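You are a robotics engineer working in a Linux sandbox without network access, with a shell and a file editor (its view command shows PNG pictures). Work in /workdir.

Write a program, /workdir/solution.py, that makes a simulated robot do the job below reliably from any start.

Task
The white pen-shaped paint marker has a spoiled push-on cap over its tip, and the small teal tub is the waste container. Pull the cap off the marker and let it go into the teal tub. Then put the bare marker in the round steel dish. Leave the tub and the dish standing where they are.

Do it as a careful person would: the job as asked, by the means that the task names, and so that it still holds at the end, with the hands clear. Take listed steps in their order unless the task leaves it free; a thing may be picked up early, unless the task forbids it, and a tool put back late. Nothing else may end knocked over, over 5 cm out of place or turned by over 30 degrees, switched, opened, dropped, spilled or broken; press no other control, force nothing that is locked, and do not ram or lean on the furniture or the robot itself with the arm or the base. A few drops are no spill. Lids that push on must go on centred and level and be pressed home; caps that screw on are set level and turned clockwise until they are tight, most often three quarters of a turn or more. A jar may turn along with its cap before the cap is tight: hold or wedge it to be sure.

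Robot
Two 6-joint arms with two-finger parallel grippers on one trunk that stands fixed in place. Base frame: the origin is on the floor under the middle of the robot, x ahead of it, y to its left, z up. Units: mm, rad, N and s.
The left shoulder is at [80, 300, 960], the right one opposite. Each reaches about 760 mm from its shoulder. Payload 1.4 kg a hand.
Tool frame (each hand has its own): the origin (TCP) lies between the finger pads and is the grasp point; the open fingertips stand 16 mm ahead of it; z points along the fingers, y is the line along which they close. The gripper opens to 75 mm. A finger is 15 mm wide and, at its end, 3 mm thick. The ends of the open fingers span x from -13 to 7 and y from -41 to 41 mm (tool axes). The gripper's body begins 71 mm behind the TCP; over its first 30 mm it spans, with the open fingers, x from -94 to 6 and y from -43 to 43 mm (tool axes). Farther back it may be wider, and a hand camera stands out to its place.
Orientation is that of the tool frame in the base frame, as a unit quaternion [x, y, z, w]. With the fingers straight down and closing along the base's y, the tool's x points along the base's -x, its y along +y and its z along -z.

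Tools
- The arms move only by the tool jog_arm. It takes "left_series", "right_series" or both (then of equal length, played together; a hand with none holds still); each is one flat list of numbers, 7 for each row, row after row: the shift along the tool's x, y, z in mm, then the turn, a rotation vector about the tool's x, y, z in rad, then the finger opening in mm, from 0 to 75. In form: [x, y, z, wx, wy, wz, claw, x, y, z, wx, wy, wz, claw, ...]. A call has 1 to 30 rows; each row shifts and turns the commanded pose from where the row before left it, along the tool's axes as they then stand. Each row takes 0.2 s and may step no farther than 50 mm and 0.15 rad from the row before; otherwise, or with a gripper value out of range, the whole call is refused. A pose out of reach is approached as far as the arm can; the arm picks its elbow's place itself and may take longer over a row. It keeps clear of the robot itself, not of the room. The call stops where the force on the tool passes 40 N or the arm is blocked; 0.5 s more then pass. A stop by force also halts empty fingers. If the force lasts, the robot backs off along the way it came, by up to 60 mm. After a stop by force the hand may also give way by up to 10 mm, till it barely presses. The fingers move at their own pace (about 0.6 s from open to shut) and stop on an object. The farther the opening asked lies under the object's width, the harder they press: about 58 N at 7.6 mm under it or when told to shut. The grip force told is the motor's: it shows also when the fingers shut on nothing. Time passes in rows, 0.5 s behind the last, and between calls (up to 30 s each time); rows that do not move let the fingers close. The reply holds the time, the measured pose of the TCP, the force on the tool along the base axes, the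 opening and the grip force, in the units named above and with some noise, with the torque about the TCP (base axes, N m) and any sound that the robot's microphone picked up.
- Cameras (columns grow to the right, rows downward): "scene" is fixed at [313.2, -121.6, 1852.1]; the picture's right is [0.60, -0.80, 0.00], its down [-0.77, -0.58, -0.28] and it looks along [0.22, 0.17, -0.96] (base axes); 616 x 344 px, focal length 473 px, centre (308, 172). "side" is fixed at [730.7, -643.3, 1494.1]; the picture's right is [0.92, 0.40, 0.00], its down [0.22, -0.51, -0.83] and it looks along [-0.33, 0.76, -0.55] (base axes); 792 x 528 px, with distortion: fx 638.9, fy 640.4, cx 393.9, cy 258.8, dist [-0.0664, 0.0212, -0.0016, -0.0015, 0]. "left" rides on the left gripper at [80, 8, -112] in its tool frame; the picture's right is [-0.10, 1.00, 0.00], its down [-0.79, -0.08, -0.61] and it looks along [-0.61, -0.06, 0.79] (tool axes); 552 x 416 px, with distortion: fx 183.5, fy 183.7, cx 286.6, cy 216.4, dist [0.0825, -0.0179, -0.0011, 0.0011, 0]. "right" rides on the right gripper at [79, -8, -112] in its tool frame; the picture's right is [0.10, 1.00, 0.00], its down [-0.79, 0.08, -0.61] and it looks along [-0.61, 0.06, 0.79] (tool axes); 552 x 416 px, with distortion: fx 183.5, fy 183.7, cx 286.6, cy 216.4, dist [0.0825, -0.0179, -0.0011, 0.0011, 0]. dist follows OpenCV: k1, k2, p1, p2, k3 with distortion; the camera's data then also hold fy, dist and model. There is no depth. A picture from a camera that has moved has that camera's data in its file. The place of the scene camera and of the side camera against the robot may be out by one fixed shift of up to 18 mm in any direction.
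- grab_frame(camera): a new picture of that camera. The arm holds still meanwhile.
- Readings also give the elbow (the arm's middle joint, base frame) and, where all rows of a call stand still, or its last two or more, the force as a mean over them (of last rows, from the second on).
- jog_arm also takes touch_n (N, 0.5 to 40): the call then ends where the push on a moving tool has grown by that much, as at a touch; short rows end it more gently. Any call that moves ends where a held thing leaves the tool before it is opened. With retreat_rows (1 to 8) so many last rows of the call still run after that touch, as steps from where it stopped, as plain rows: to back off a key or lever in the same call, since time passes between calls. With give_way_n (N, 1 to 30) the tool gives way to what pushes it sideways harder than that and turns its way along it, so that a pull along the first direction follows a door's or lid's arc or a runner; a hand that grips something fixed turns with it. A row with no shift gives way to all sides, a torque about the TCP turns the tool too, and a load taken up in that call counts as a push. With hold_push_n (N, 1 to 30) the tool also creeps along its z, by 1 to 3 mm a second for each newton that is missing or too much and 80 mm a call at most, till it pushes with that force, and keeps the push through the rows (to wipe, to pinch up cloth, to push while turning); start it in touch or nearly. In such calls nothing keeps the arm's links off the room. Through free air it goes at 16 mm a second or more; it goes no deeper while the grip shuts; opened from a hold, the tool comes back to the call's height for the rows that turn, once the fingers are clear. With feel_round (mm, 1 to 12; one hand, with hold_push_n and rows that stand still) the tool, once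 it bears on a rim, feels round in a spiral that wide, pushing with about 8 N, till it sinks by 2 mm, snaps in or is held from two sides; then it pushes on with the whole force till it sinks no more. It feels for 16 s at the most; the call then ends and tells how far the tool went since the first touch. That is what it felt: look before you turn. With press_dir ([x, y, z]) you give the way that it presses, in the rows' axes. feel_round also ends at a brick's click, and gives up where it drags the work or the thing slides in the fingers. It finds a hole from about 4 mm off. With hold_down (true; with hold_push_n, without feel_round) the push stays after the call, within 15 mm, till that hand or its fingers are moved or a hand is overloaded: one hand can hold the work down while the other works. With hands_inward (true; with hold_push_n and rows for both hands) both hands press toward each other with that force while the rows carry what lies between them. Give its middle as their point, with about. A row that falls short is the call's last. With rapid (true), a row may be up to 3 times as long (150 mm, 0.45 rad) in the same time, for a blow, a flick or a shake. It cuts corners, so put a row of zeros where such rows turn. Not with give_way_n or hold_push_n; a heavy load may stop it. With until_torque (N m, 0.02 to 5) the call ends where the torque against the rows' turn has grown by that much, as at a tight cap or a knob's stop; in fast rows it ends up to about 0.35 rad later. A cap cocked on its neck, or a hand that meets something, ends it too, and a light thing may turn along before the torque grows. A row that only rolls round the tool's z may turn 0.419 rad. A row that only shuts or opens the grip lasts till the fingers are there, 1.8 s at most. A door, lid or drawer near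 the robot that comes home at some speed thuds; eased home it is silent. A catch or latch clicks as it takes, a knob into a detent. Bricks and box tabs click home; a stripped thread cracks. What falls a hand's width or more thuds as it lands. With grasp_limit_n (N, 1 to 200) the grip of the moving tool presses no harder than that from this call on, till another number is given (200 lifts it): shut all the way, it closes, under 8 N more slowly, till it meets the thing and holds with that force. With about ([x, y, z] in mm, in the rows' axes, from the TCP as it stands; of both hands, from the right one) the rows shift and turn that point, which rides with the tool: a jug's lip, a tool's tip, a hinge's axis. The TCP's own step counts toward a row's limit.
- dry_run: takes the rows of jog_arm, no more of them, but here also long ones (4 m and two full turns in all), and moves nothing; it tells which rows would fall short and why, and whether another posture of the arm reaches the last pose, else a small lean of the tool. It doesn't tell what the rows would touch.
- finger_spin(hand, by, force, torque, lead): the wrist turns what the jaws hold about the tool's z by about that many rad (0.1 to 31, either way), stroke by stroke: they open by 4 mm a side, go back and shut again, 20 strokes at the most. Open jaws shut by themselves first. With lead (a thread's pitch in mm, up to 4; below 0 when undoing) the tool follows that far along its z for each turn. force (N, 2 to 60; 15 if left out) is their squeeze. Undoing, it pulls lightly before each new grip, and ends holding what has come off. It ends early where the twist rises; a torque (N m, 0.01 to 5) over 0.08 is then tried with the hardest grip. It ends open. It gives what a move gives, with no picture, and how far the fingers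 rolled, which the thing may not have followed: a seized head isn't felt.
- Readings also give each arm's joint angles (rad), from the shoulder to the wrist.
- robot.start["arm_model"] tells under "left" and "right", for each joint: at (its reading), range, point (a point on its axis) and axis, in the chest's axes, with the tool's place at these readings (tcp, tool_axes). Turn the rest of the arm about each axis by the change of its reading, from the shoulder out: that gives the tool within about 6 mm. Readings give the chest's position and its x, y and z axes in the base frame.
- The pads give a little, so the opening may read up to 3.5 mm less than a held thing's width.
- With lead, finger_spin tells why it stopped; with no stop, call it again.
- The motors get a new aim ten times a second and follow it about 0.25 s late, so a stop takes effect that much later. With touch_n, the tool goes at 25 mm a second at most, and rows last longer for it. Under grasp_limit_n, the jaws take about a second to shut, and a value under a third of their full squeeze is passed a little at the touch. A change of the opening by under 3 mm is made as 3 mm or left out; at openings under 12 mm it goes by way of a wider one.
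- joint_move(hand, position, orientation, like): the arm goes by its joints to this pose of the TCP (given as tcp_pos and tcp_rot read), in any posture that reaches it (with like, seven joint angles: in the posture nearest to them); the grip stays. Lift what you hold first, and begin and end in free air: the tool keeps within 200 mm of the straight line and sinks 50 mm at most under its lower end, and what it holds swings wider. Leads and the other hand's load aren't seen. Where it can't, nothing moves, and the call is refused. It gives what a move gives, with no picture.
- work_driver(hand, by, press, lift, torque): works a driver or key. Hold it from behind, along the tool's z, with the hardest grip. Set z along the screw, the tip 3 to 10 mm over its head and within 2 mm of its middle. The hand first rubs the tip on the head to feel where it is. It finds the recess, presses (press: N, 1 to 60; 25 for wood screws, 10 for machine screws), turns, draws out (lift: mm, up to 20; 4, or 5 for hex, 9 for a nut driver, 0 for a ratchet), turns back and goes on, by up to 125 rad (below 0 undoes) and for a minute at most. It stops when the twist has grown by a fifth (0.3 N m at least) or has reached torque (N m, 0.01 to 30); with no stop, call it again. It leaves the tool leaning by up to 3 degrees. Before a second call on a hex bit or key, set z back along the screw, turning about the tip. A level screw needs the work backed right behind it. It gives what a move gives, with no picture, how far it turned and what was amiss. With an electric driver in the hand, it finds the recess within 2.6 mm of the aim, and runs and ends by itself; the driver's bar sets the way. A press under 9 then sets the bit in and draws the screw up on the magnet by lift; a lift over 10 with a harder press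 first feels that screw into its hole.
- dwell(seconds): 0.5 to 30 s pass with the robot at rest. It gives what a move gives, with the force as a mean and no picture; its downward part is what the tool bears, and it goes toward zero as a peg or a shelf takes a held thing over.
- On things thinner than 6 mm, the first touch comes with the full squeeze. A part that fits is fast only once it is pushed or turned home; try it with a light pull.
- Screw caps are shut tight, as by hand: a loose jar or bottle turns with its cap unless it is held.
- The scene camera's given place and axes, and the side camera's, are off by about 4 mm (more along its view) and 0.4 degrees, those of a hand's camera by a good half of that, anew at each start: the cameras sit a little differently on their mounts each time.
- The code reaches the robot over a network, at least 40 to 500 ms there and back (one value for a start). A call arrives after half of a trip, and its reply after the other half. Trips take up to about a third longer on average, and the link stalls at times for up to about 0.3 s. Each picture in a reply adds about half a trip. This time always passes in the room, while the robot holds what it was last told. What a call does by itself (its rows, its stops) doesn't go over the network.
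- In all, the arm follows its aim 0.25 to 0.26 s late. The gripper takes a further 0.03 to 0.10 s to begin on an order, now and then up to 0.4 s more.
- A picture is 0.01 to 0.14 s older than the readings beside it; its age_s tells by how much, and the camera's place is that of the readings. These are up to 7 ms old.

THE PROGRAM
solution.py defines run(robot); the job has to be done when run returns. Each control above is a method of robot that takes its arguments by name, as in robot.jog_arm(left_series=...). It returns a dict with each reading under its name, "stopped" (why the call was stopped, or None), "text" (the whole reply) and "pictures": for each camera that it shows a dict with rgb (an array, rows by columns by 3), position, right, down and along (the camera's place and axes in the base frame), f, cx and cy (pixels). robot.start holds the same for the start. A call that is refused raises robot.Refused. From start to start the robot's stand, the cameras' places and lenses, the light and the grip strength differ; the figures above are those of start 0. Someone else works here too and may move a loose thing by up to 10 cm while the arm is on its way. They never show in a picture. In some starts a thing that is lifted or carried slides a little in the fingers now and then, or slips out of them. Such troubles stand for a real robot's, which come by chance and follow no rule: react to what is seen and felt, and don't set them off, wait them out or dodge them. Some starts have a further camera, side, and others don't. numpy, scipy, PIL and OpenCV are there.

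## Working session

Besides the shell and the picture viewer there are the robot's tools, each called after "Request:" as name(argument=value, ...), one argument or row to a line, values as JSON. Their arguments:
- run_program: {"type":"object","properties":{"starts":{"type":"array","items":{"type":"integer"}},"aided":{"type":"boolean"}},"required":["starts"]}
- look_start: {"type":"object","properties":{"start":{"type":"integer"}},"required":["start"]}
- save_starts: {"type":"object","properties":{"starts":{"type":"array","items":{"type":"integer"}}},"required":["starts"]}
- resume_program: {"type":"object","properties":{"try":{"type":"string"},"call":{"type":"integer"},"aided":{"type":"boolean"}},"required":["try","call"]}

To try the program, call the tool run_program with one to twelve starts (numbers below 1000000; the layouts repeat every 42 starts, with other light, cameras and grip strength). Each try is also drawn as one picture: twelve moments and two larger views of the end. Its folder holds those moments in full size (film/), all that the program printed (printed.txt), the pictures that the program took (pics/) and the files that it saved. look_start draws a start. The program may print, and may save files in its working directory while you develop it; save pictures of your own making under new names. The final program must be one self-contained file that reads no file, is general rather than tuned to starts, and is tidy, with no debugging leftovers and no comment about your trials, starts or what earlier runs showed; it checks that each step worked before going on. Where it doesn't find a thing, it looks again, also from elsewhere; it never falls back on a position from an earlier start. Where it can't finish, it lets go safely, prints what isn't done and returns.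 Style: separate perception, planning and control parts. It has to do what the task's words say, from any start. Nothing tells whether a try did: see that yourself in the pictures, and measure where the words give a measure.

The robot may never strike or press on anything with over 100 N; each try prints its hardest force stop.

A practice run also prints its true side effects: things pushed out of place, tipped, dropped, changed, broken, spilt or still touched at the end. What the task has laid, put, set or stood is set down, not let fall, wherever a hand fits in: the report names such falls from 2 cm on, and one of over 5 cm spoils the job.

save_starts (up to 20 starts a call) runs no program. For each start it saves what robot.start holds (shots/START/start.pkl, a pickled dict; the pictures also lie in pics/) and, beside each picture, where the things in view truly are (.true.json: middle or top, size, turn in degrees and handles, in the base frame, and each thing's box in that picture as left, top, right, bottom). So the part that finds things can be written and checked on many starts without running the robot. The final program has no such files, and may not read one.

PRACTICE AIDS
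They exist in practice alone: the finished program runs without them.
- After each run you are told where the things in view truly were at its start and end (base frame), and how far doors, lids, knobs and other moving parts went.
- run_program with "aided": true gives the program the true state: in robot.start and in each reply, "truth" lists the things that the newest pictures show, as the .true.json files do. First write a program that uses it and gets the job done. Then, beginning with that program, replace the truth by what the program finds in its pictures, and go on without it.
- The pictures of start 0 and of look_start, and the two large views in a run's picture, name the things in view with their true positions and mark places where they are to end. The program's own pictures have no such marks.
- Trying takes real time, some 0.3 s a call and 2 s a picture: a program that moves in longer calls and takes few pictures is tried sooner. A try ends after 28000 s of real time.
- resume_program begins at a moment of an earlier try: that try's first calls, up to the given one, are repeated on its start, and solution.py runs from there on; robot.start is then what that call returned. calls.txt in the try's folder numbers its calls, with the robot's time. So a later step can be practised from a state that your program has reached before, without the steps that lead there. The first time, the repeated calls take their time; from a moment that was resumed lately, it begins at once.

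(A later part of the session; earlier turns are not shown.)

```bash
cd /workdir && ls && wc -l src/*.py dev/*.py && cat mk.sh && cat src/a_head.py src/b_model.py
```

```text
dev
mk.sh
old
pics
runs
shots
solution.py
src
start0
   162 src/a_head.py
    70 src/b_model.py
   478 src/c_see.py
   326 src/d_plan.py
   137 src/e_move.py
   307 src/f_job.py
    15 dev/bench.py
     9 dev/calls.py
    17 dev/data.py
    63 dev/exp1.py
    95 dev/exp2.py
    94 dev/exp3.py
    17 dev/ident.py
    15 dev/inhand.py
    40 dev/kin.py
    11 dev/lay.py
    27 dev/lib.py
    83 dev/logger.py
    15 dev/mont.py
    16 dev/over.py
     5 dev/pics.py
    24 dev/plans.py
     9 dev/reach.py
    22 dev/replay.py
     8 dev/resnap.py
    29 dev/snap.py
    11 dev/summ.py
    15 dev/t1.py
    29 dev/t2.py
    23 dev/t3.py
    13 dev/t4.py
     4 dev/t5.py
    49 dev/tune.py
    22 dev/tune2.py
    16 dev/z.py
     8 dev/z2.py
  2284 total
#!/bin/sh
cd /workdir; if [ "$1" = final ]; then cat src/*.py > solution.py; else cat src/*.py dev/logger.py > solution.py; fi; python -m py_compile solution.py && rm -rf __pycache__
"""Pull the cap off the paint marker, let it go into the teal tub, and lay the marker in the dish.

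Perception fits the outlines of the known shapes to the pictures.  Planning picks hand poses that
the arms reach and that keep clear of the things.  Control moves the arms and corrects their
readings by what the hand cameras see.  The job at the end looks, picks the next step and checks it.
Lengths are in mm and angles in rad; poses are 4x4 matrices.
"""
import itertools
from dataclasses import dataclass

import cv2
import numpy as np
from numpy.linalg import inv, norm
from scipy.spatial.transform import Rotation

BENCH_Z = 900.0                             # bench height, refined by the pictures
WORK_AREA = (380, 880), (-620, 620)         # x and y ranges that the hands can serve
X, Y, UP = np.eye(3)
DEG = np.pi / 180
SIDES = ("left", "right")


# ======================================================================================
# Geometry
# ======================================================================================

def unit(v):
    return v / (norm(v, axis=-1, keepdims=True) + 1e-12)


def turn(vector):
    """Rotation matrix of a rotation vector, or of each of several."""
    return Rotation.from_rotvec(np.array(vector, float)).as_matrix()


def pose(rotation=np.eye(3), position=np.zeros(3)):
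    result = np.zeros(np.broadcast_shapes(np.shape(rotation)[:-2], np.shape(position)[:-1]) + (4, 4))
    result[..., :3, :3], result[..., :3, 3], result[..., 3, 3] = rotation, position, 1
    return result


def carry(frame, points):
    moved = points @ np.swapaxes(frame[..., :3, :3], -1, -2)
    return moved + (frame[..., :3, 3] if np.ndim(points) == 1 else frame[..., None, :3, 3])


def shifted(frame, shift):
    return pose(frame[..., :3, :3], frame[..., :3, 3] + shift)


def gap(start, end):
    """Shift and rotation vector (outer axes) that lead from one pose to another."""
    rotation = Rotation.from_matrix(end[..., :3, :3] @ np.swapaxes(start[..., :3, :3], -1, -2))
    return np.concatenate([end[..., :3, 3] - start[..., :3, 3], rotation.as_rotvec()], -1)


def stepped(frame, step):
    """The inverse of gap: the pose that this shift and rotation vector lead to."""
    return pose(turn(step[..., 3:]) @ frame[..., :3, :3], frame[..., :3, 3] + step[..., :3])


def heading(angle):
    return np.stack([np.cos(angle), np.sin(angle), np.zeros_like(angle)], -1)


def about(axis, angles):
    return turn(np.multiply.outer(angles, axis))


def axes_along(axis, toward=UP):
    """Columns: the direction square to `axis` that is nearest to `toward`, a third one, `axis`."""
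    first = toward - axis * (toward @ axis)
    first = unit(first if norm(first) > 1e-6 else np.cross(axis, Y))
    return np.column_stack([first, np.cross(axis, first), axis])


def grid(*values):
    return np.stack(np.meshgrid(*values, indexing="ij"), -1).reshape(-1, len(values)).astype(float)


def spread(limit, step):
    return step * np.arange(-int(limit / step), int(limit / step) + 1)


@dataclass(frozen=True)
class Shape:
    """A solid of revolution: (place along the axis, radius) corners, and where dark rings run."""
    name: str
    tone: str
    profile: tuple
    rings: tuple = ()
    floor_height: float = 0.0       # of a vessel

    @property
    def length(self):
        return self.profile[-1][0]

    @property
    def radius(self):
        return max(r for _, r in self.profile)

    def radius_at(self, along):
        places, radii = zip(*self.profile)
        return np.interp(along, places, radii, left=-1.0, right=-1.0)


CAPPED = Shape("capped marker", "white",
               ((0, 8.6), (85, 8.6), (86.5, 8.9), (106, 8.9), (126.5, 7.0), (128, 6.0)), (6.5, 85.0))
BARE = Shape("bare marker", "white",
             ((0, 8.6), (86, 8.6), (86.5, 5.8), (99, 5.8), (103, 2.0), (110, 1.7)), (6.5, 84.5))
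CAP = Shape("cap", "white", ((0, 8.9), (19, 8.9), (39.5, 7.0), (41, 6.0)))
TUB = Shape("teal tub", "teal", ((0, 41.1), (70, 50.0)), floor_height=4.0)
DISH = Shape("steel dish", "white", ((0, 58.0), (14, 62.5), (41.3, 75.3)), floor_height=14.0)
SEAM = CAPPED.length - CAP.length


@dataclass(frozen=True)
class Body:
    """A shape at a place: the middle of its first end, and its axis."""
    shape: Shape
    origin: np.ndarray
    axis: np.ndarray

    def at(self, along):
        return self.origin + np.multiply.outer(along, self.axis)

    @property
    def middle(self):
        return self.at(self.shape.length / 2)

    def moved(self, frame):
        return Body(self.shape, carry(frame, self.origin), frame[:3, :3] @ self.axis)

    def reversed(self):
        return Body(self.shape, self.at(self.shape.length), -self.axis)

    def frame(self, toward=UP):
        return pose(axes_along(self.axis, toward), self.origin)

    def spheres(self):
        """Spheres (x, y, z, radius) that stand for a pen part, or for a vessel's wall."""
        along = np.linspace(4, self.shape.length - 4, int(self.shape.length / 7))
        radii = self.shape.radius_at(along)
        if not self.shape.floor_height:
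            return np.column_stack([self.at(along), radii])
        spokes = heading(np.linspace(0, 2 * np.pi, int(self.shape.radius))) @ axes_along(self.axis).T
        centres = (self.at(along)[:, None] + (radii[:, None, None] - 2) * spokes).reshape(-1, 3)
        return np.column_stack([centres, np.full(len(centres), 4)])

    def cylindrical(self, points):
        """Each point's place along the axis and its distance from it."""
        along = (points - self.origin) @ self.axis
        return along, norm(points - self.at(along), axis=-1)


def resting(shape, middle, angle=0.0):
    """A vessel standing, or a pen part lying, on the bench."""
    if shape.floor_height:
        return Body(shape, np.array([middle[0], middle[1], BENCH_Z]), UP)
    centre = np.array([middle[0], middle[1], BENCH_Z + shape.radius])
    return Body(shape, centre - heading(angle) * shape.length / 2, heading(angle))



class Chain:
    """An arm's kinematics.  The methods also take whole arrays of postures or poses."""

    def __init__(self, start, side):
        model = start["arm_model"][side]
        chest = pose(np.array(start["chest axes"]).T, start["chest position"])
        self.joints = [i for i, (low, high) in enumerate(model["range"]) if high > low]
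        self.home, self.limits, points, axes = (
            np.array(model[key], float)[self.joints] for key in ("at", "range", "point", "axis"))
        self.points, self.axes = carry(chest, points), unit(axes @ chest[:3, :3].T)
        self.tool = chest @ pose(Rotation.from_matrix(np.array(model["tool_axes"]).T).as_matrix(), model["tcp"])
        upper, fore = unit(np.diff(self.points[1:4], axis=0))
        self.limits[2, 0] = self.home[2] - np.arccos(upper @ fore) + 0.1   # the elbow stays bent
        self.ready = self.home + [0, 0.15, -0.5, -0.5, 0, 0]                # reaching forward
        self.screws = np.zeros((6, 4, 4))
        self.screws[:, :3, :3] = np.cross(np.eye(3), self.axes[:, None])
        self.screws[:, :3, 3] = np.cross(self.points, self.axes)

    def forward(self, angles):
        """The tool's pose, and a point and the direction of each joint's axis."""
        change = (angles - self.home)[..., None, None]
        steps = np.eye(4) + np.sin(change) * self.screws + (1 - np.cos(change)) * (self.screws @ self.screws)
        frames = np.stack(list(itertools.accumulate(np.moveaxis(steps, -3, 0), np.matmul)), -3)
        points = (frames[..., :3, :3] @ self.points[..., None])[..., 0] + frames[..., :3, 3]
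        return frames[..., -1, :, :] @ self.tool, points, (frames[..., :3, :3] @ self.axes[..., None])[..., 0]

    def solve(self, goal, seed, offsets=0.0, margin=0.0):
        """The posture near `seed` that comes nearest to the goal, and by how many mm it misses."""
        lever = 200.0
        angles = np.broadcast_to(seed, goal.shape[:-2] + (6,))
        for _ in range(25):
            tool, points, axes = self.forward(angles + offsets)
            error = gap(tool, goal) * np.repeat([1, lever], 3)
            if np.abs(error).max() < 0.02:
                break
            rates = np.concatenate([np.cross(axes, tool[..., None, :3, 3] - points), lever * axes], -1)
            step = np.linalg.solve(rates @ np.swapaxes(rates, -1, -2) + 60 * np.eye(6), rates @ error[..., None])[..., 0]
            step /= np.maximum(1, np.abs(step).max(-1, keepdims=True) / 0.5)
            angles = np.clip(angles + step, self.limits[:, 0] + margin, self.limits[:, 1] - margin)
        return angles, norm(error, axis=-1)


PAD = np.array([0.0, 0.0, 8.0])     # tool axes: where a pen part picked off a top lies between the fingers
FINGER_SPHERES = 72


def hand_spheres(opening):
    """Spheres (x, y, z, radius; tool axes) that stand for the fingers, gripper, wrist and camera."""
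    spheres = []
    for z in (13, 8, 2, -5, -13, -22, -32, -43, -56):
        depth = (16 - z) / 76
        radius = max(2.5, 1.5 + 10.5 * depth)
        for x in np.linspace(7 - radius, -3 - 67 * depth + radius, 4):
            spheres += [(x, way * (opening / 2 + radius), z, radius) for way in (-1, 1)]
    spheres += [(x, y, z, 17) for x in (-80, -56, -32, -8) for y in (-31, -10, 10, 31) for z in (-73, -88)]
    spheres += [(-44, 0, z, 34) for z in (-110, -135, -165)]
    spheres += [(x, 0, -125, 10) for x in range(-5, 80, 12)] + [(90, y, -125, 20) for y in (-8, 8)]
    return np.array(spheres, float)


def arm_spheres(chain, angles, opening):
    """Spheres (base frame) for the hand, the wrist and the forearm; the fingers' come first."""
    tool, points, _ = chain.forward(angles)
    hand = hand_spheres(opening)
    forearm = np.moveaxis(np.linspace(points[..., 2, :], points[..., 3, :], 8), 0, -2)
    centres = np.concatenate([carry(tool, hand[:, :3]), points[..., 4:5, :], forearm], -2)
    radii = np.r_[hand[:, 3], 42, 60, np.full(7, 48)]
    return np.concatenate([centres, np.broadcast_to(radii[:, None], centres.shape[:-1] + (1,))], -1)
```

```bash
cd /workdir && sed -n 1,420p src/c_see.py
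```

```text
# ======================================================================================
# Perception
# ======================================================================================

class Belief:
    """Mean and covariance of all the unknowns: the errors in the places of arms, cameras and things."""

    def __init__(self):
        self.mean, self.cov = np.zeros(0), np.zeros((0, 0))
        self.edge_bias = self.add(1)

    def add(self, count):
        self.mean, self.cov = np.pad(self.mean, (0, count)), np.pad(self.cov, (0, count))
        return np.arange(len(self.mean) - count, len(self.mean))

    def loosen(self, slot, doubt):
        self.cov[slot, slot] += np.square(doubt)

    def reset(self, slot, doubt):
        self.mean[slot] = self.cov[slot] = self.cov[:, slot] = 0
        self.loosen(slot, doubt)


def doubts(shift, degrees):
    return np.r_[np.broadcast_to(shift, 3), np.broadcast_to(degrees, 3) * DEG]


class Frame:
    """A frame that rides on a parent (or stands in the room); six unknowns shift and turn it."""

    def __init__(self, belief, parent=None, place=np.eye(4), doubt=0.0):
        self.belief, self.slot = belief, belief.add(6)
        self.parent, self.place = parent, place
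        belief.reset(self.slot, doubt)

    def pose(self):
        error = self.belief.mean[self.slot]
        return (self.parent.pose() if self.parent else np.eye(4)) @ self.place @ pose(turn(error[3:]), error[:3])

    def own_twists(self):
        frame = self.pose()
        return np.block([[frame[:3, :3], np.cross(frame[:3, 3], frame[:3, :3].T).T], [np.zeros((3, 3)), frame[:3, :3]]])

    def twists(self):
        """How each of the belief's unknowns moves this frame: shift at the origin, and turn."""
        result = self.parent.twists() if self.parent else np.zeros((6, len(self.belief.mean)))
        result[:, self.slot] = self.own_twists()
        return result


class ToolFrame(Frame):
    """Where a tool truly is: its reading, corrected by an unknown offset in each joint."""

    def __init__(self, belief, chain):
        super().__init__(belief, Frame(belief, doubt=doubts(2.5, 0)), doubt=2.2 * DEG)
        self.chain, self.angles = chain, chain.home

    def read(self, reading):
        angles = self.chain.solve(reading, self.angles, margin=-0.1)[0]
        self.belief.loosen(self.slot, np.sqrt(np.abs(angles - self.angles)) * 0.6 * DEG)
        self.angles = angles

    @property
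    def offsets(self):
        return self.belief.mean[self.slot]

    def pose(self, angles=None):
        return self.parent.pose() @ self.chain.forward((self.angles if angles is None else angles) + self.offsets)[0]

    def posture_for(self, goal, seed=None, margin=0.05):
        """The joint readings that bring the tool truly to the goal, and by how many mm they miss it."""
        return self.chain.solve(inv(self.parent.pose()) @ goal, self.angles if seed is None else seed, self.offsets, margin)

    def own_twists(self):
        _, points, axes = self.chain.forward(self.angles + self.offsets)
        return np.hstack([np.cross(points, axes), axes]).T


@dataclass(frozen=True)
class Guess:
    """A body in the axes of the frame that bears it; it may be off by `doubt`, turning about `pivot`."""
    parent: Frame
    body: Body
    doubt: np.ndarray
    pivot: np.ndarray
    sighted: bool = False   # it was read off the picture at hand, so only its surroundings need searching


class Thing(Frame):
    """A body on the bench or in a hand.  While its place is unknown, it has no parent."""

    def __init__(self, belief, shape):
        super().__init__(belief)
        self.shape, self.local = shape, None

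    def put(self, guess):
        self.parent, self.place = guess.parent, pose(position=guess.pivot)
        self.shape, self.local = guess.body.shape, guess.body.moved(inv(self.place))
        self.belief.reset(self.slot, guess.doubt)

    def body(self, within=None):
        return self.local.moved(inv(within.pose()) @ self.pose() if within else self.pose())


def given_pose(picture):
    axes = np.array([picture["right"], picture["down"], picture["along"]], float).T
    return pose(Rotation.from_matrix(axes).as_matrix(), picture["position"])


class View:
    """One picture, taken from `frame`; the `blockers` (spheres) hide what lies behind them."""

    def __init__(self, picture, frame, blockers):
        self.frame, self.camera = frame, frame.pose()
        self.focal = np.array([picture["f"], picture.get("fy", picture["f"])], float)
        self.centre = np.array([picture["cx"], picture["cy"]], float) - 0.5
        self.dist = np.asarray(picture.get("dist", np.zeros(5)), float)
        red, green, blue = np.moveaxis(np.asarray(picture["rgb"], np.float32), 2, 0)
        cool = np.minimum(green, blue)
        self.tones = {"white": cv2.GaussianBlur(np.minimum(cool, red), (0, 0), 0.6),
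                      "teal": cv2.GaussianBlur(np.maximum(cool - red, 0), (0, 0), 0.6)}
        self.depth = np.full(red.shape, 1e4, np.float32)
        self.block(blockers)

    @property
    def eye(self):
        return self.camera[:3, 3]

    def block(self, spheres):
        spheres = spheres[(spheres[:, :3] - self.eye) @ self.camera[:3, 2] > spheres[:, 3] + 10]
        rays = spheres[:, :3] - self.eye
        across = unit(np.cross(rays, self.camera[:3, 1]))
        ring = heading(np.arange(12) * np.pi / 6)[:, :2]
        rims = ring @ np.stack([across, unit(np.cross(rays, across))], 1) * (spheres[:, 3, None, None] + 1)
        corners = self.project(spheres[:, None, :3] + rims).round().astype(np.int32)
        depths = norm(rays, axis=1) - spheres[:, 3]
        layer = np.full_like(self.depth, np.inf)
        for i in np.argsort(-depths):
            cv2.fillConvexPoly(layer, corners[i], float(depths[i]))
        self.depth = np.minimum(self.depth, layer)

    def pixel_size(self, points):
        return norm(points - self.eye, axis=-1) / self.focal[0]

    def project(self, points):
        local = (points - self.eye) @ self.camera[:3, :3]
        depth = np.maximum(local[..., 2], 1e-3)
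        x, y = np.clip(local[..., 0] / depth, -9, 9), np.clip(local[..., 1] / depth, -9, 9)
        r2 = np.minimum(x * x + y * y, 4.5)
        k1, k2, p1, p2, k3 = self.dist
        gain = 1 + r2 * (k1 + r2 * (k2 + r2 * k3))
        u = x * gain + 2 * p1 * x * y + p2 * (r2 + 2 * x * x)
        v = y * gain + 2 * p2 * x * y + p1 * (r2 + 2 * y * y)
        return np.stack([u, v], -1) * self.focal + self.centre

    def sample(self, image, points, how=cv2.INTER_LINEAR):
        """The image's values at 3D points; NaN outside of the picture."""
        pixels = self.project(points).astype(np.float32).reshape(-1, 2)
        count = len(pixels)
        pixels = np.resize(pixels, (count // 256 + 1, 256, 2))
        values = cv2.remap(image, pixels, None, how, borderValue=np.nan)
        return values.ravel()[:count].reshape(points.shape[:-1])

    def shows(self, points):
        return self.sample(self.depth, points, cv2.INTER_NEAREST) > norm(points - self.eye, axis=-1)


@dataclass
class Outline:
    points: np.ndarray
    normals: np.ndarray     # outward, square to the line of sight
    is_ring: np.ndarray     # a dark line rather than a silhouette
    lengths: np.ndarray     # how much of the edge each point stands for, as foreshortened

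    def __getitem__(self, chosen):
        return Outline(*(values[chosen] for values in vars(self).values()))


def outline(body, eye, spacing):
    """Points of a body's edges as seen from `eye`."""
    shape = body.shape
    first, second, axis = axes_along(body.axis, unit(eye - body.origin)).T
    height, distance = body.cylindrical(eye)
    pieces = []

    def spokes(angles):
        return np.outer(np.cos(angles), first) + np.outer(np.sin(angles), second)

    def edge(points, tangents, out, ring=False):
        normals = np.cross(tangents, unit(points - eye))
        lengths = norm(normals, axis=1) * norm(body.middle - eye) / norm(points - eye, axis=1)
        normals = unit(normals) * np.sign(np.sum(normals * out, 1, keepdims=True) + 1e-9)
        return Outline(points, normals, np.full(len(points), ring), np.minimum(lengths, 1.5))

    def circle(along, radius, ring=False):
        count = max(12, int(2 * np.pi * radius / spacing))
        out = spokes((np.arange(count) + 0.5) * 2 * np.pi / count)
        return edge(body.at(along) + radius * out, np.cross(axis, out), out, ring)

    def joined():
        return Outline(*(np.concatenate(values) for values in zip(*(vars(piece).values() for piece in pieces))))

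    if shape is DISH:   # its mirroring outside can't be told from the bench: only rim and floor count
        floor = circle(*shape.profile[1])
        share = (shape.length - shape.floor_height) / max(height - shape.floor_height, 1.0)
        seen = body.cylindrical(floor.points + share * (eye - floor.points))[1] < shape.radius - 4
        pieces += [circle(*shape.profile[-1]), floor[seen]]
        return joined()

    slopes = [-np.pi / 2]
    for (s0, r0), (s1, r1) in zip(shape.profile, shape.profile[1:]):
        slopes.append(np.arctan2(r0 - r1, s1 - s0))
        count = int(round((s1 - s0) / spacing))
        cosine = (r0 - np.tan(slopes[-1]) * (height - s0)) / max(distance, 1e-6)
        if count and abs(cosine) < 1:
            along = s0 + (np.arange(count) + 0.5) * (s1 - s0) / count
            pieces += [edge(body.at(along) + np.outer(shape.radius_at(along), out), unit((s1 - s0) * axis + (r1 - r0) * out), out)
                       for out in spokes(np.array([1, -1]) * np.arccos(cosine))]
    slopes.append(np.pi / 2)
    for corner, low, high in zip(shape.profile, slopes, slopes[1:]):
        rim = circle(*corner)
        slope = np.arcsin(np.clip(rim.normals @ axis, -1, 1))
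        pieces.append(rim[(slope >= low) & (slope < high)])
    for along in shape.rings:
        ring = circle(along, shape.radius_at(along), True)
        pieces.append(ring[np.sum(unit(ring.points - body.at(along)) * unit(eye - ring.points), 1) > 0.45])
    edges = joined()
    probes = edges.points[:, None] + unit(eye - edges.points)[:, None] * spread(shape.length, 6.0)[:, None]
    along, off = body.cylindrical(probes)
    return edges[edges.is_ring | ~np.any(off < shape.radius_at(along) - 0.4, 1)]


def contrast(inside, outside):
    return (inside - outside) / (inside + outside + 30)


def sweep(view, body, shifts, turns, step):
    """How well the body's outline suits the picture after each shift and turn (some `step` mm apart)."""
    edges = outline(body, view.eye - np.mean(shifts, 0), (body.shape.length + 4 * body.shape.radius) / 26)
    edges, rotations = edges[~edges.is_ring], np.swapaxes(turn(turns), -1, -2)
    points = (edges.points - body.middle) @ rotations + body.middle + shifts[:, None]
    reach = edges.normals @ rotations * max(0.7 * step, 1.2 * view.pixel_size(points.mean((0, 1))))
    tone = view.tones[body.shape.tone]
    step_up = contrast(view.sample(tone, points - reach), view.sample(tone, points + reach))
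    return np.where(view.shows(points) & np.isfinite(step_up), np.tanh(step_up / 0.25), 0.2) @ edges.lengths


def find_edges(view, body, span):
    """The outline, with each point's pixel size, offset to the nearest clear edge, and that edge's strength."""
    extent = body.shape.length + 4 * body.shape.radius
    spacing = max(1.5 * view.pixel_size(body.middle), extent / 70)
    edges = outline(body, view.eye, spacing)
    size = view.pixel_size(edges.points)
    ticks = spread(span + 2, 0.5)
    probes = edges.points[:, None] + edges.normals[:, None] * (size[:, None] * ticks)[..., None]
    values = view.sample(view.tones[body.shape.tone], probes)
    usable = np.isfinite(values).all(1) & view.shows(edges.points) & view.shows(edges.points + edges.normals * 2 * size[:, None])
    edges, size, values = edges[usable], size[usable], values[usable]
    inner, outer, rim = values[:, 2:-6], values[:, 6:-2], np.minimum(values[:, :-8], values[:, 8:])
    response = np.where(edges.is_ring[:, None], rim - values[:, 4:-4], inner - outer)
    relative = response / (inner + outer + 30)      # so a silhouette beats the shading just inside it
    ticks, rows = ticks[4:-4], np.arange(len(size))
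    best = np.clip(np.argmax(relative * np.exp(-0.5 * (ticks / span) ** 2), 1), 1, len(ticks) - 2)
    for values in (relative, response):
        best = np.clip(best + np.argmax(values[rows[:, None], best[:, None] + [-1, 0, 1]], 1) - 1, 1, len(ticks) - 2)
    before, peak, after = (response[rows, best + k] for k in (-1, 0, 1))
    offset = ticks[best] + np.clip(0.25 * (before - after) / np.minimum(before - 2 * peak + after, -1e-6), -0.3, 0.3)
    return edges, size, offset, np.clip((relative[rows, best] - 0.02) / 0.1, 0, 1), 2 * extent / spacing


@dataclass
class Match:
    support: float      # the share of the visible outline that met an edge
    extent: float       # the length of the visible outline, as a share of a whole one seen from the side
    visible: float      # the share of the outline that the picture can show
    surprise: float     # how far this lies from what was believed, in squared standard deviations
    mean: np.ndarray
    cov: np.ndarray
    kept: bool = False

    @property
    def merit(self):
        return (self.support - 0.35) * np.sqrt(self.extent) - self.surprise / 200

    @property
    def good(self):
        return self.support > 0.55 and self.visible > 0.3 and self.surprise < 35


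def refine(view, thing, start):
    """The belief that lays the thing's outline on the nearest edges, searched for from `start`."""
    belief = thing.belief
    prior, change = belief.mean, start - belief.mean
    for span in (5, 3, 2, 2):
        belief.mean = prior + change
        view.camera, body = view.frame.pose(), thing.body()
        edges, size, offset, strength, whole = find_edges(view, body, span)
        design = np.hstack([edges.normals, np.cross(edges.points, edges.normals)]) / size[:, None]
        design = design @ (thing.twists() - view.frame.twists())
        offset = offset + design @ change
        design[:, belief.edge_bias] = ~edges.is_ring[:, None]
        share = edges.lengths * (1 + 2 * edges.is_ring)
        for scale in np.maximum(span * 0.65 ** np.arange(5), 0.8):
            weighted = design.T * strength * share / (1 + ((offset - design @ change) / scale) ** 2) ** 2
            cov = np.linalg.solve(np.eye(len(prior)) + belief.cov @ weighted @ design, belief.cov)
            change = cov @ weighted @ offset
    misfit = offset - design @ change
    support = np.sum((np.abs(misfit) < np.maximum(1, 0.8 / size)) * strength * share) / max(share.sum(), 12)
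    visible = view.shows(outline(body, view.eye, body.shape.radius / 3).points).mean()
    belief.mean = prior
    view.camera = view.frame.pose()
    return Match(support, share.sum() / whole, visible, change @ weighted @ misfit, prior + change, (cov + cov.T) / 2)


def match(view, thing, sighted=False):
    """The best fit of a thing's outline among the places that the belief allows."""
    belief, body = thing.belief, thing.body()
    belief.reset(belief.edge_bias, 0.3)
    view.camera = view.frame.pose()
    relative = thing.twists() - view.frame.twists()
    relative[:3] += np.cross(relative[3:].T, body.middle).T
    cov = belief.cov
    if sighted:
        cov = np.zeros_like(cov)
        cov[thing.slot, thing.slot] = np.minimum(belief.cov[thing.slot, thing.slot], doubts(7, 4) ** 2)
    values, vectors = np.linalg.eigh(cov)
    root = vectors * np.sqrt(np.maximum(values, 0))
    scatter = norm(relative[:3] @ root) + norm(relative[3:] @ root) * body.shape.length / 4
    draws = np.zeros((1, len(values)))
    pixels = scatter / view.pixel_size(body.middle)
    if pixels > 2:
        count = int(min(100 + 8 * pixels ** 2, 3000))
        draws = 1.2 * np.random.default_rng(0).standard_normal((count, len(values))) @ root.T
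        motions = draws @ relative.T
        scores = sweep(view, body, motions[:, :3], motions[:, 3:], min(scatter / 5, 0.8 * body.shape.radius))
        draws = np.vstack([0 * draws[0], draws[np.argsort(-scores)[:1 + count // 600]]])
    return max((refine(view, thing, belief.mean + draw) for draw in draws), key=lambda found: found.merit)


def adopt_best(view, thing, guesses, least=0.0):
    """Tries each guess (None for the present belief, which is favoured) and keeps the best fit if it is good."""
    belief = thing.belief
    before = dict(vars(thing)), belief.mean, belief.cov
    trials = []
    for guess in guesses:
        belief.mean, belief.cov = before[1].copy(), before[2].copy()
        if guess:
            thing.put(guess)
        found = match(view, thing, guess and guess.sighted)
        trials.append((found.merit + 0.1 * (guess is None and found.good), found, dict(vars(thing))))
        vars(thing).update(before[0])
    _, found, state = max(trials, key=lambda trial: trial[0])
    found.kept = found.good and found.support > least
    state, belief.mean, belief.cov = (state, found.mean, found.cov) if found.kept else before
    vars(thing).update(state)
    view.camera = view.frame.pose()
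    return found


def likely_places(view, shape, top, back):
    """Bodies at rest on the bench, where a plan view of the picture has a patch that stands out like one."""
    cell, vessel = 3.0, shape.floor_height > 0
    xs, ys = np.arange(*WORK_AREA[0], cell), np.arange(*WORK_AREA[1], cell)
    points = grid(xs, ys, [top + (0.8 * shape.length if vessel else shape.radius)])
    plan = np.log(view.sample(view.tones[shape.tone], points) + 15)
    known = np.isfinite(plan) & view.shows(points)
    if not known.any():
        return []
    plan = np.where(known, plan, np.median(plan[known])).reshape(len(xs), len(ys))
    ticks = spread(max(shape.length / 2, shape.radius) + 18, cell)
    angles = np.arange(1 if vessel else 24) * 7.5 * DEG
    responses = []
    for angle in angles:
        along, across, _ = (grid(ticks, ticks, [0]) @ turn(UP * angle)).T
        beyond, beside = np.abs(along) - shape.length / 2, np.abs(across) - shape.radius
        outside = np.hypot(along, across) - shape.radius if vessel else np.maximum(beyond, beside)
        ring = (outside > 4) & (outside < 14)
        masks = [outside < -2] + [ring & (way * across > 0) for way in (-1, 1)]
        masks += [] if vessel else [ring & (beside < -2) & (way * along > 0) for way in (-1, 1)]
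        inner, *around = (cv2.filter2D(plan, -1, (mask / mask.sum()).reshape(len(ticks), -1)) for mask in masks)
        responses.append(inner - np.max(around, 0))
    response, best_angle = np.max(responses, 0), angles[np.argmax(responses, 0)]
    peaks = np.argwhere((response == cv2.dilate(response, np.ones((11, 11)))) & (response > (0.35 if vessel else 0.65)))
    peaks = peaks[xs[peaks[:, 0]] < back]
    peaks = peaks[np.argsort(-response[tuple(peaks.T)])[:4]]
    return [resting(shape, (xs[i], ys[j]), best_angle[i, j]) for i, j in peaks]


def white_area_in(view, tub):
    """How many square mm of the tub's mouth show something white rather than its teal inside."""
    points = grid(spread(TUB.radius, 1.0), spread(TUB.radius, 1.0), [0])
    points = tub.at(TUB.length) + points[norm(points, axis=1) < TUB.radius - 4]
    white, teal = (view.sample(view.tones[tone], points) for tone in ("white", "teal"))
    return np.sum(view.shows(points + 10 * UP) & (white > 2 * teal) & (white > 1.3 * np.nanmedian(white)))


class World:
    """What is believed about the bench and the things, and how a picture changes that."""

    def __init__(self):
        self.belief = Belief()
        self.bench = Frame(self.belief, doubt=doubts([0, 0, 8], 0))
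        self.tub, self.dish, self.marker, self.cap = (Thing(self.belief, shape) for shape in (TUB, DISH, CAPPED, CAP))
        self.vessels = [self.tub, self.dish]
        self.back = None    # the x where the clutter behind the vessels begins

    @property
    def top(self):
        return BENCH_Z + self.bench.pose()[2, 3]

    def observe(self, view, parts):
        """Checks the vessels, then these pen parts, against the picture; returns what it shows."""
        seen = {vessel for vessel in self.vessels if self.follow(view, vessel)}
        known = [vessel.body() for vessel in self.vessels if vessel.parent]
        for vessel in known:
            view.block(vessel.spheres())
        if self.back is None and len(known) == 2:
            self.back = max(vessel.origin[0] for vessel in known) + 140
```

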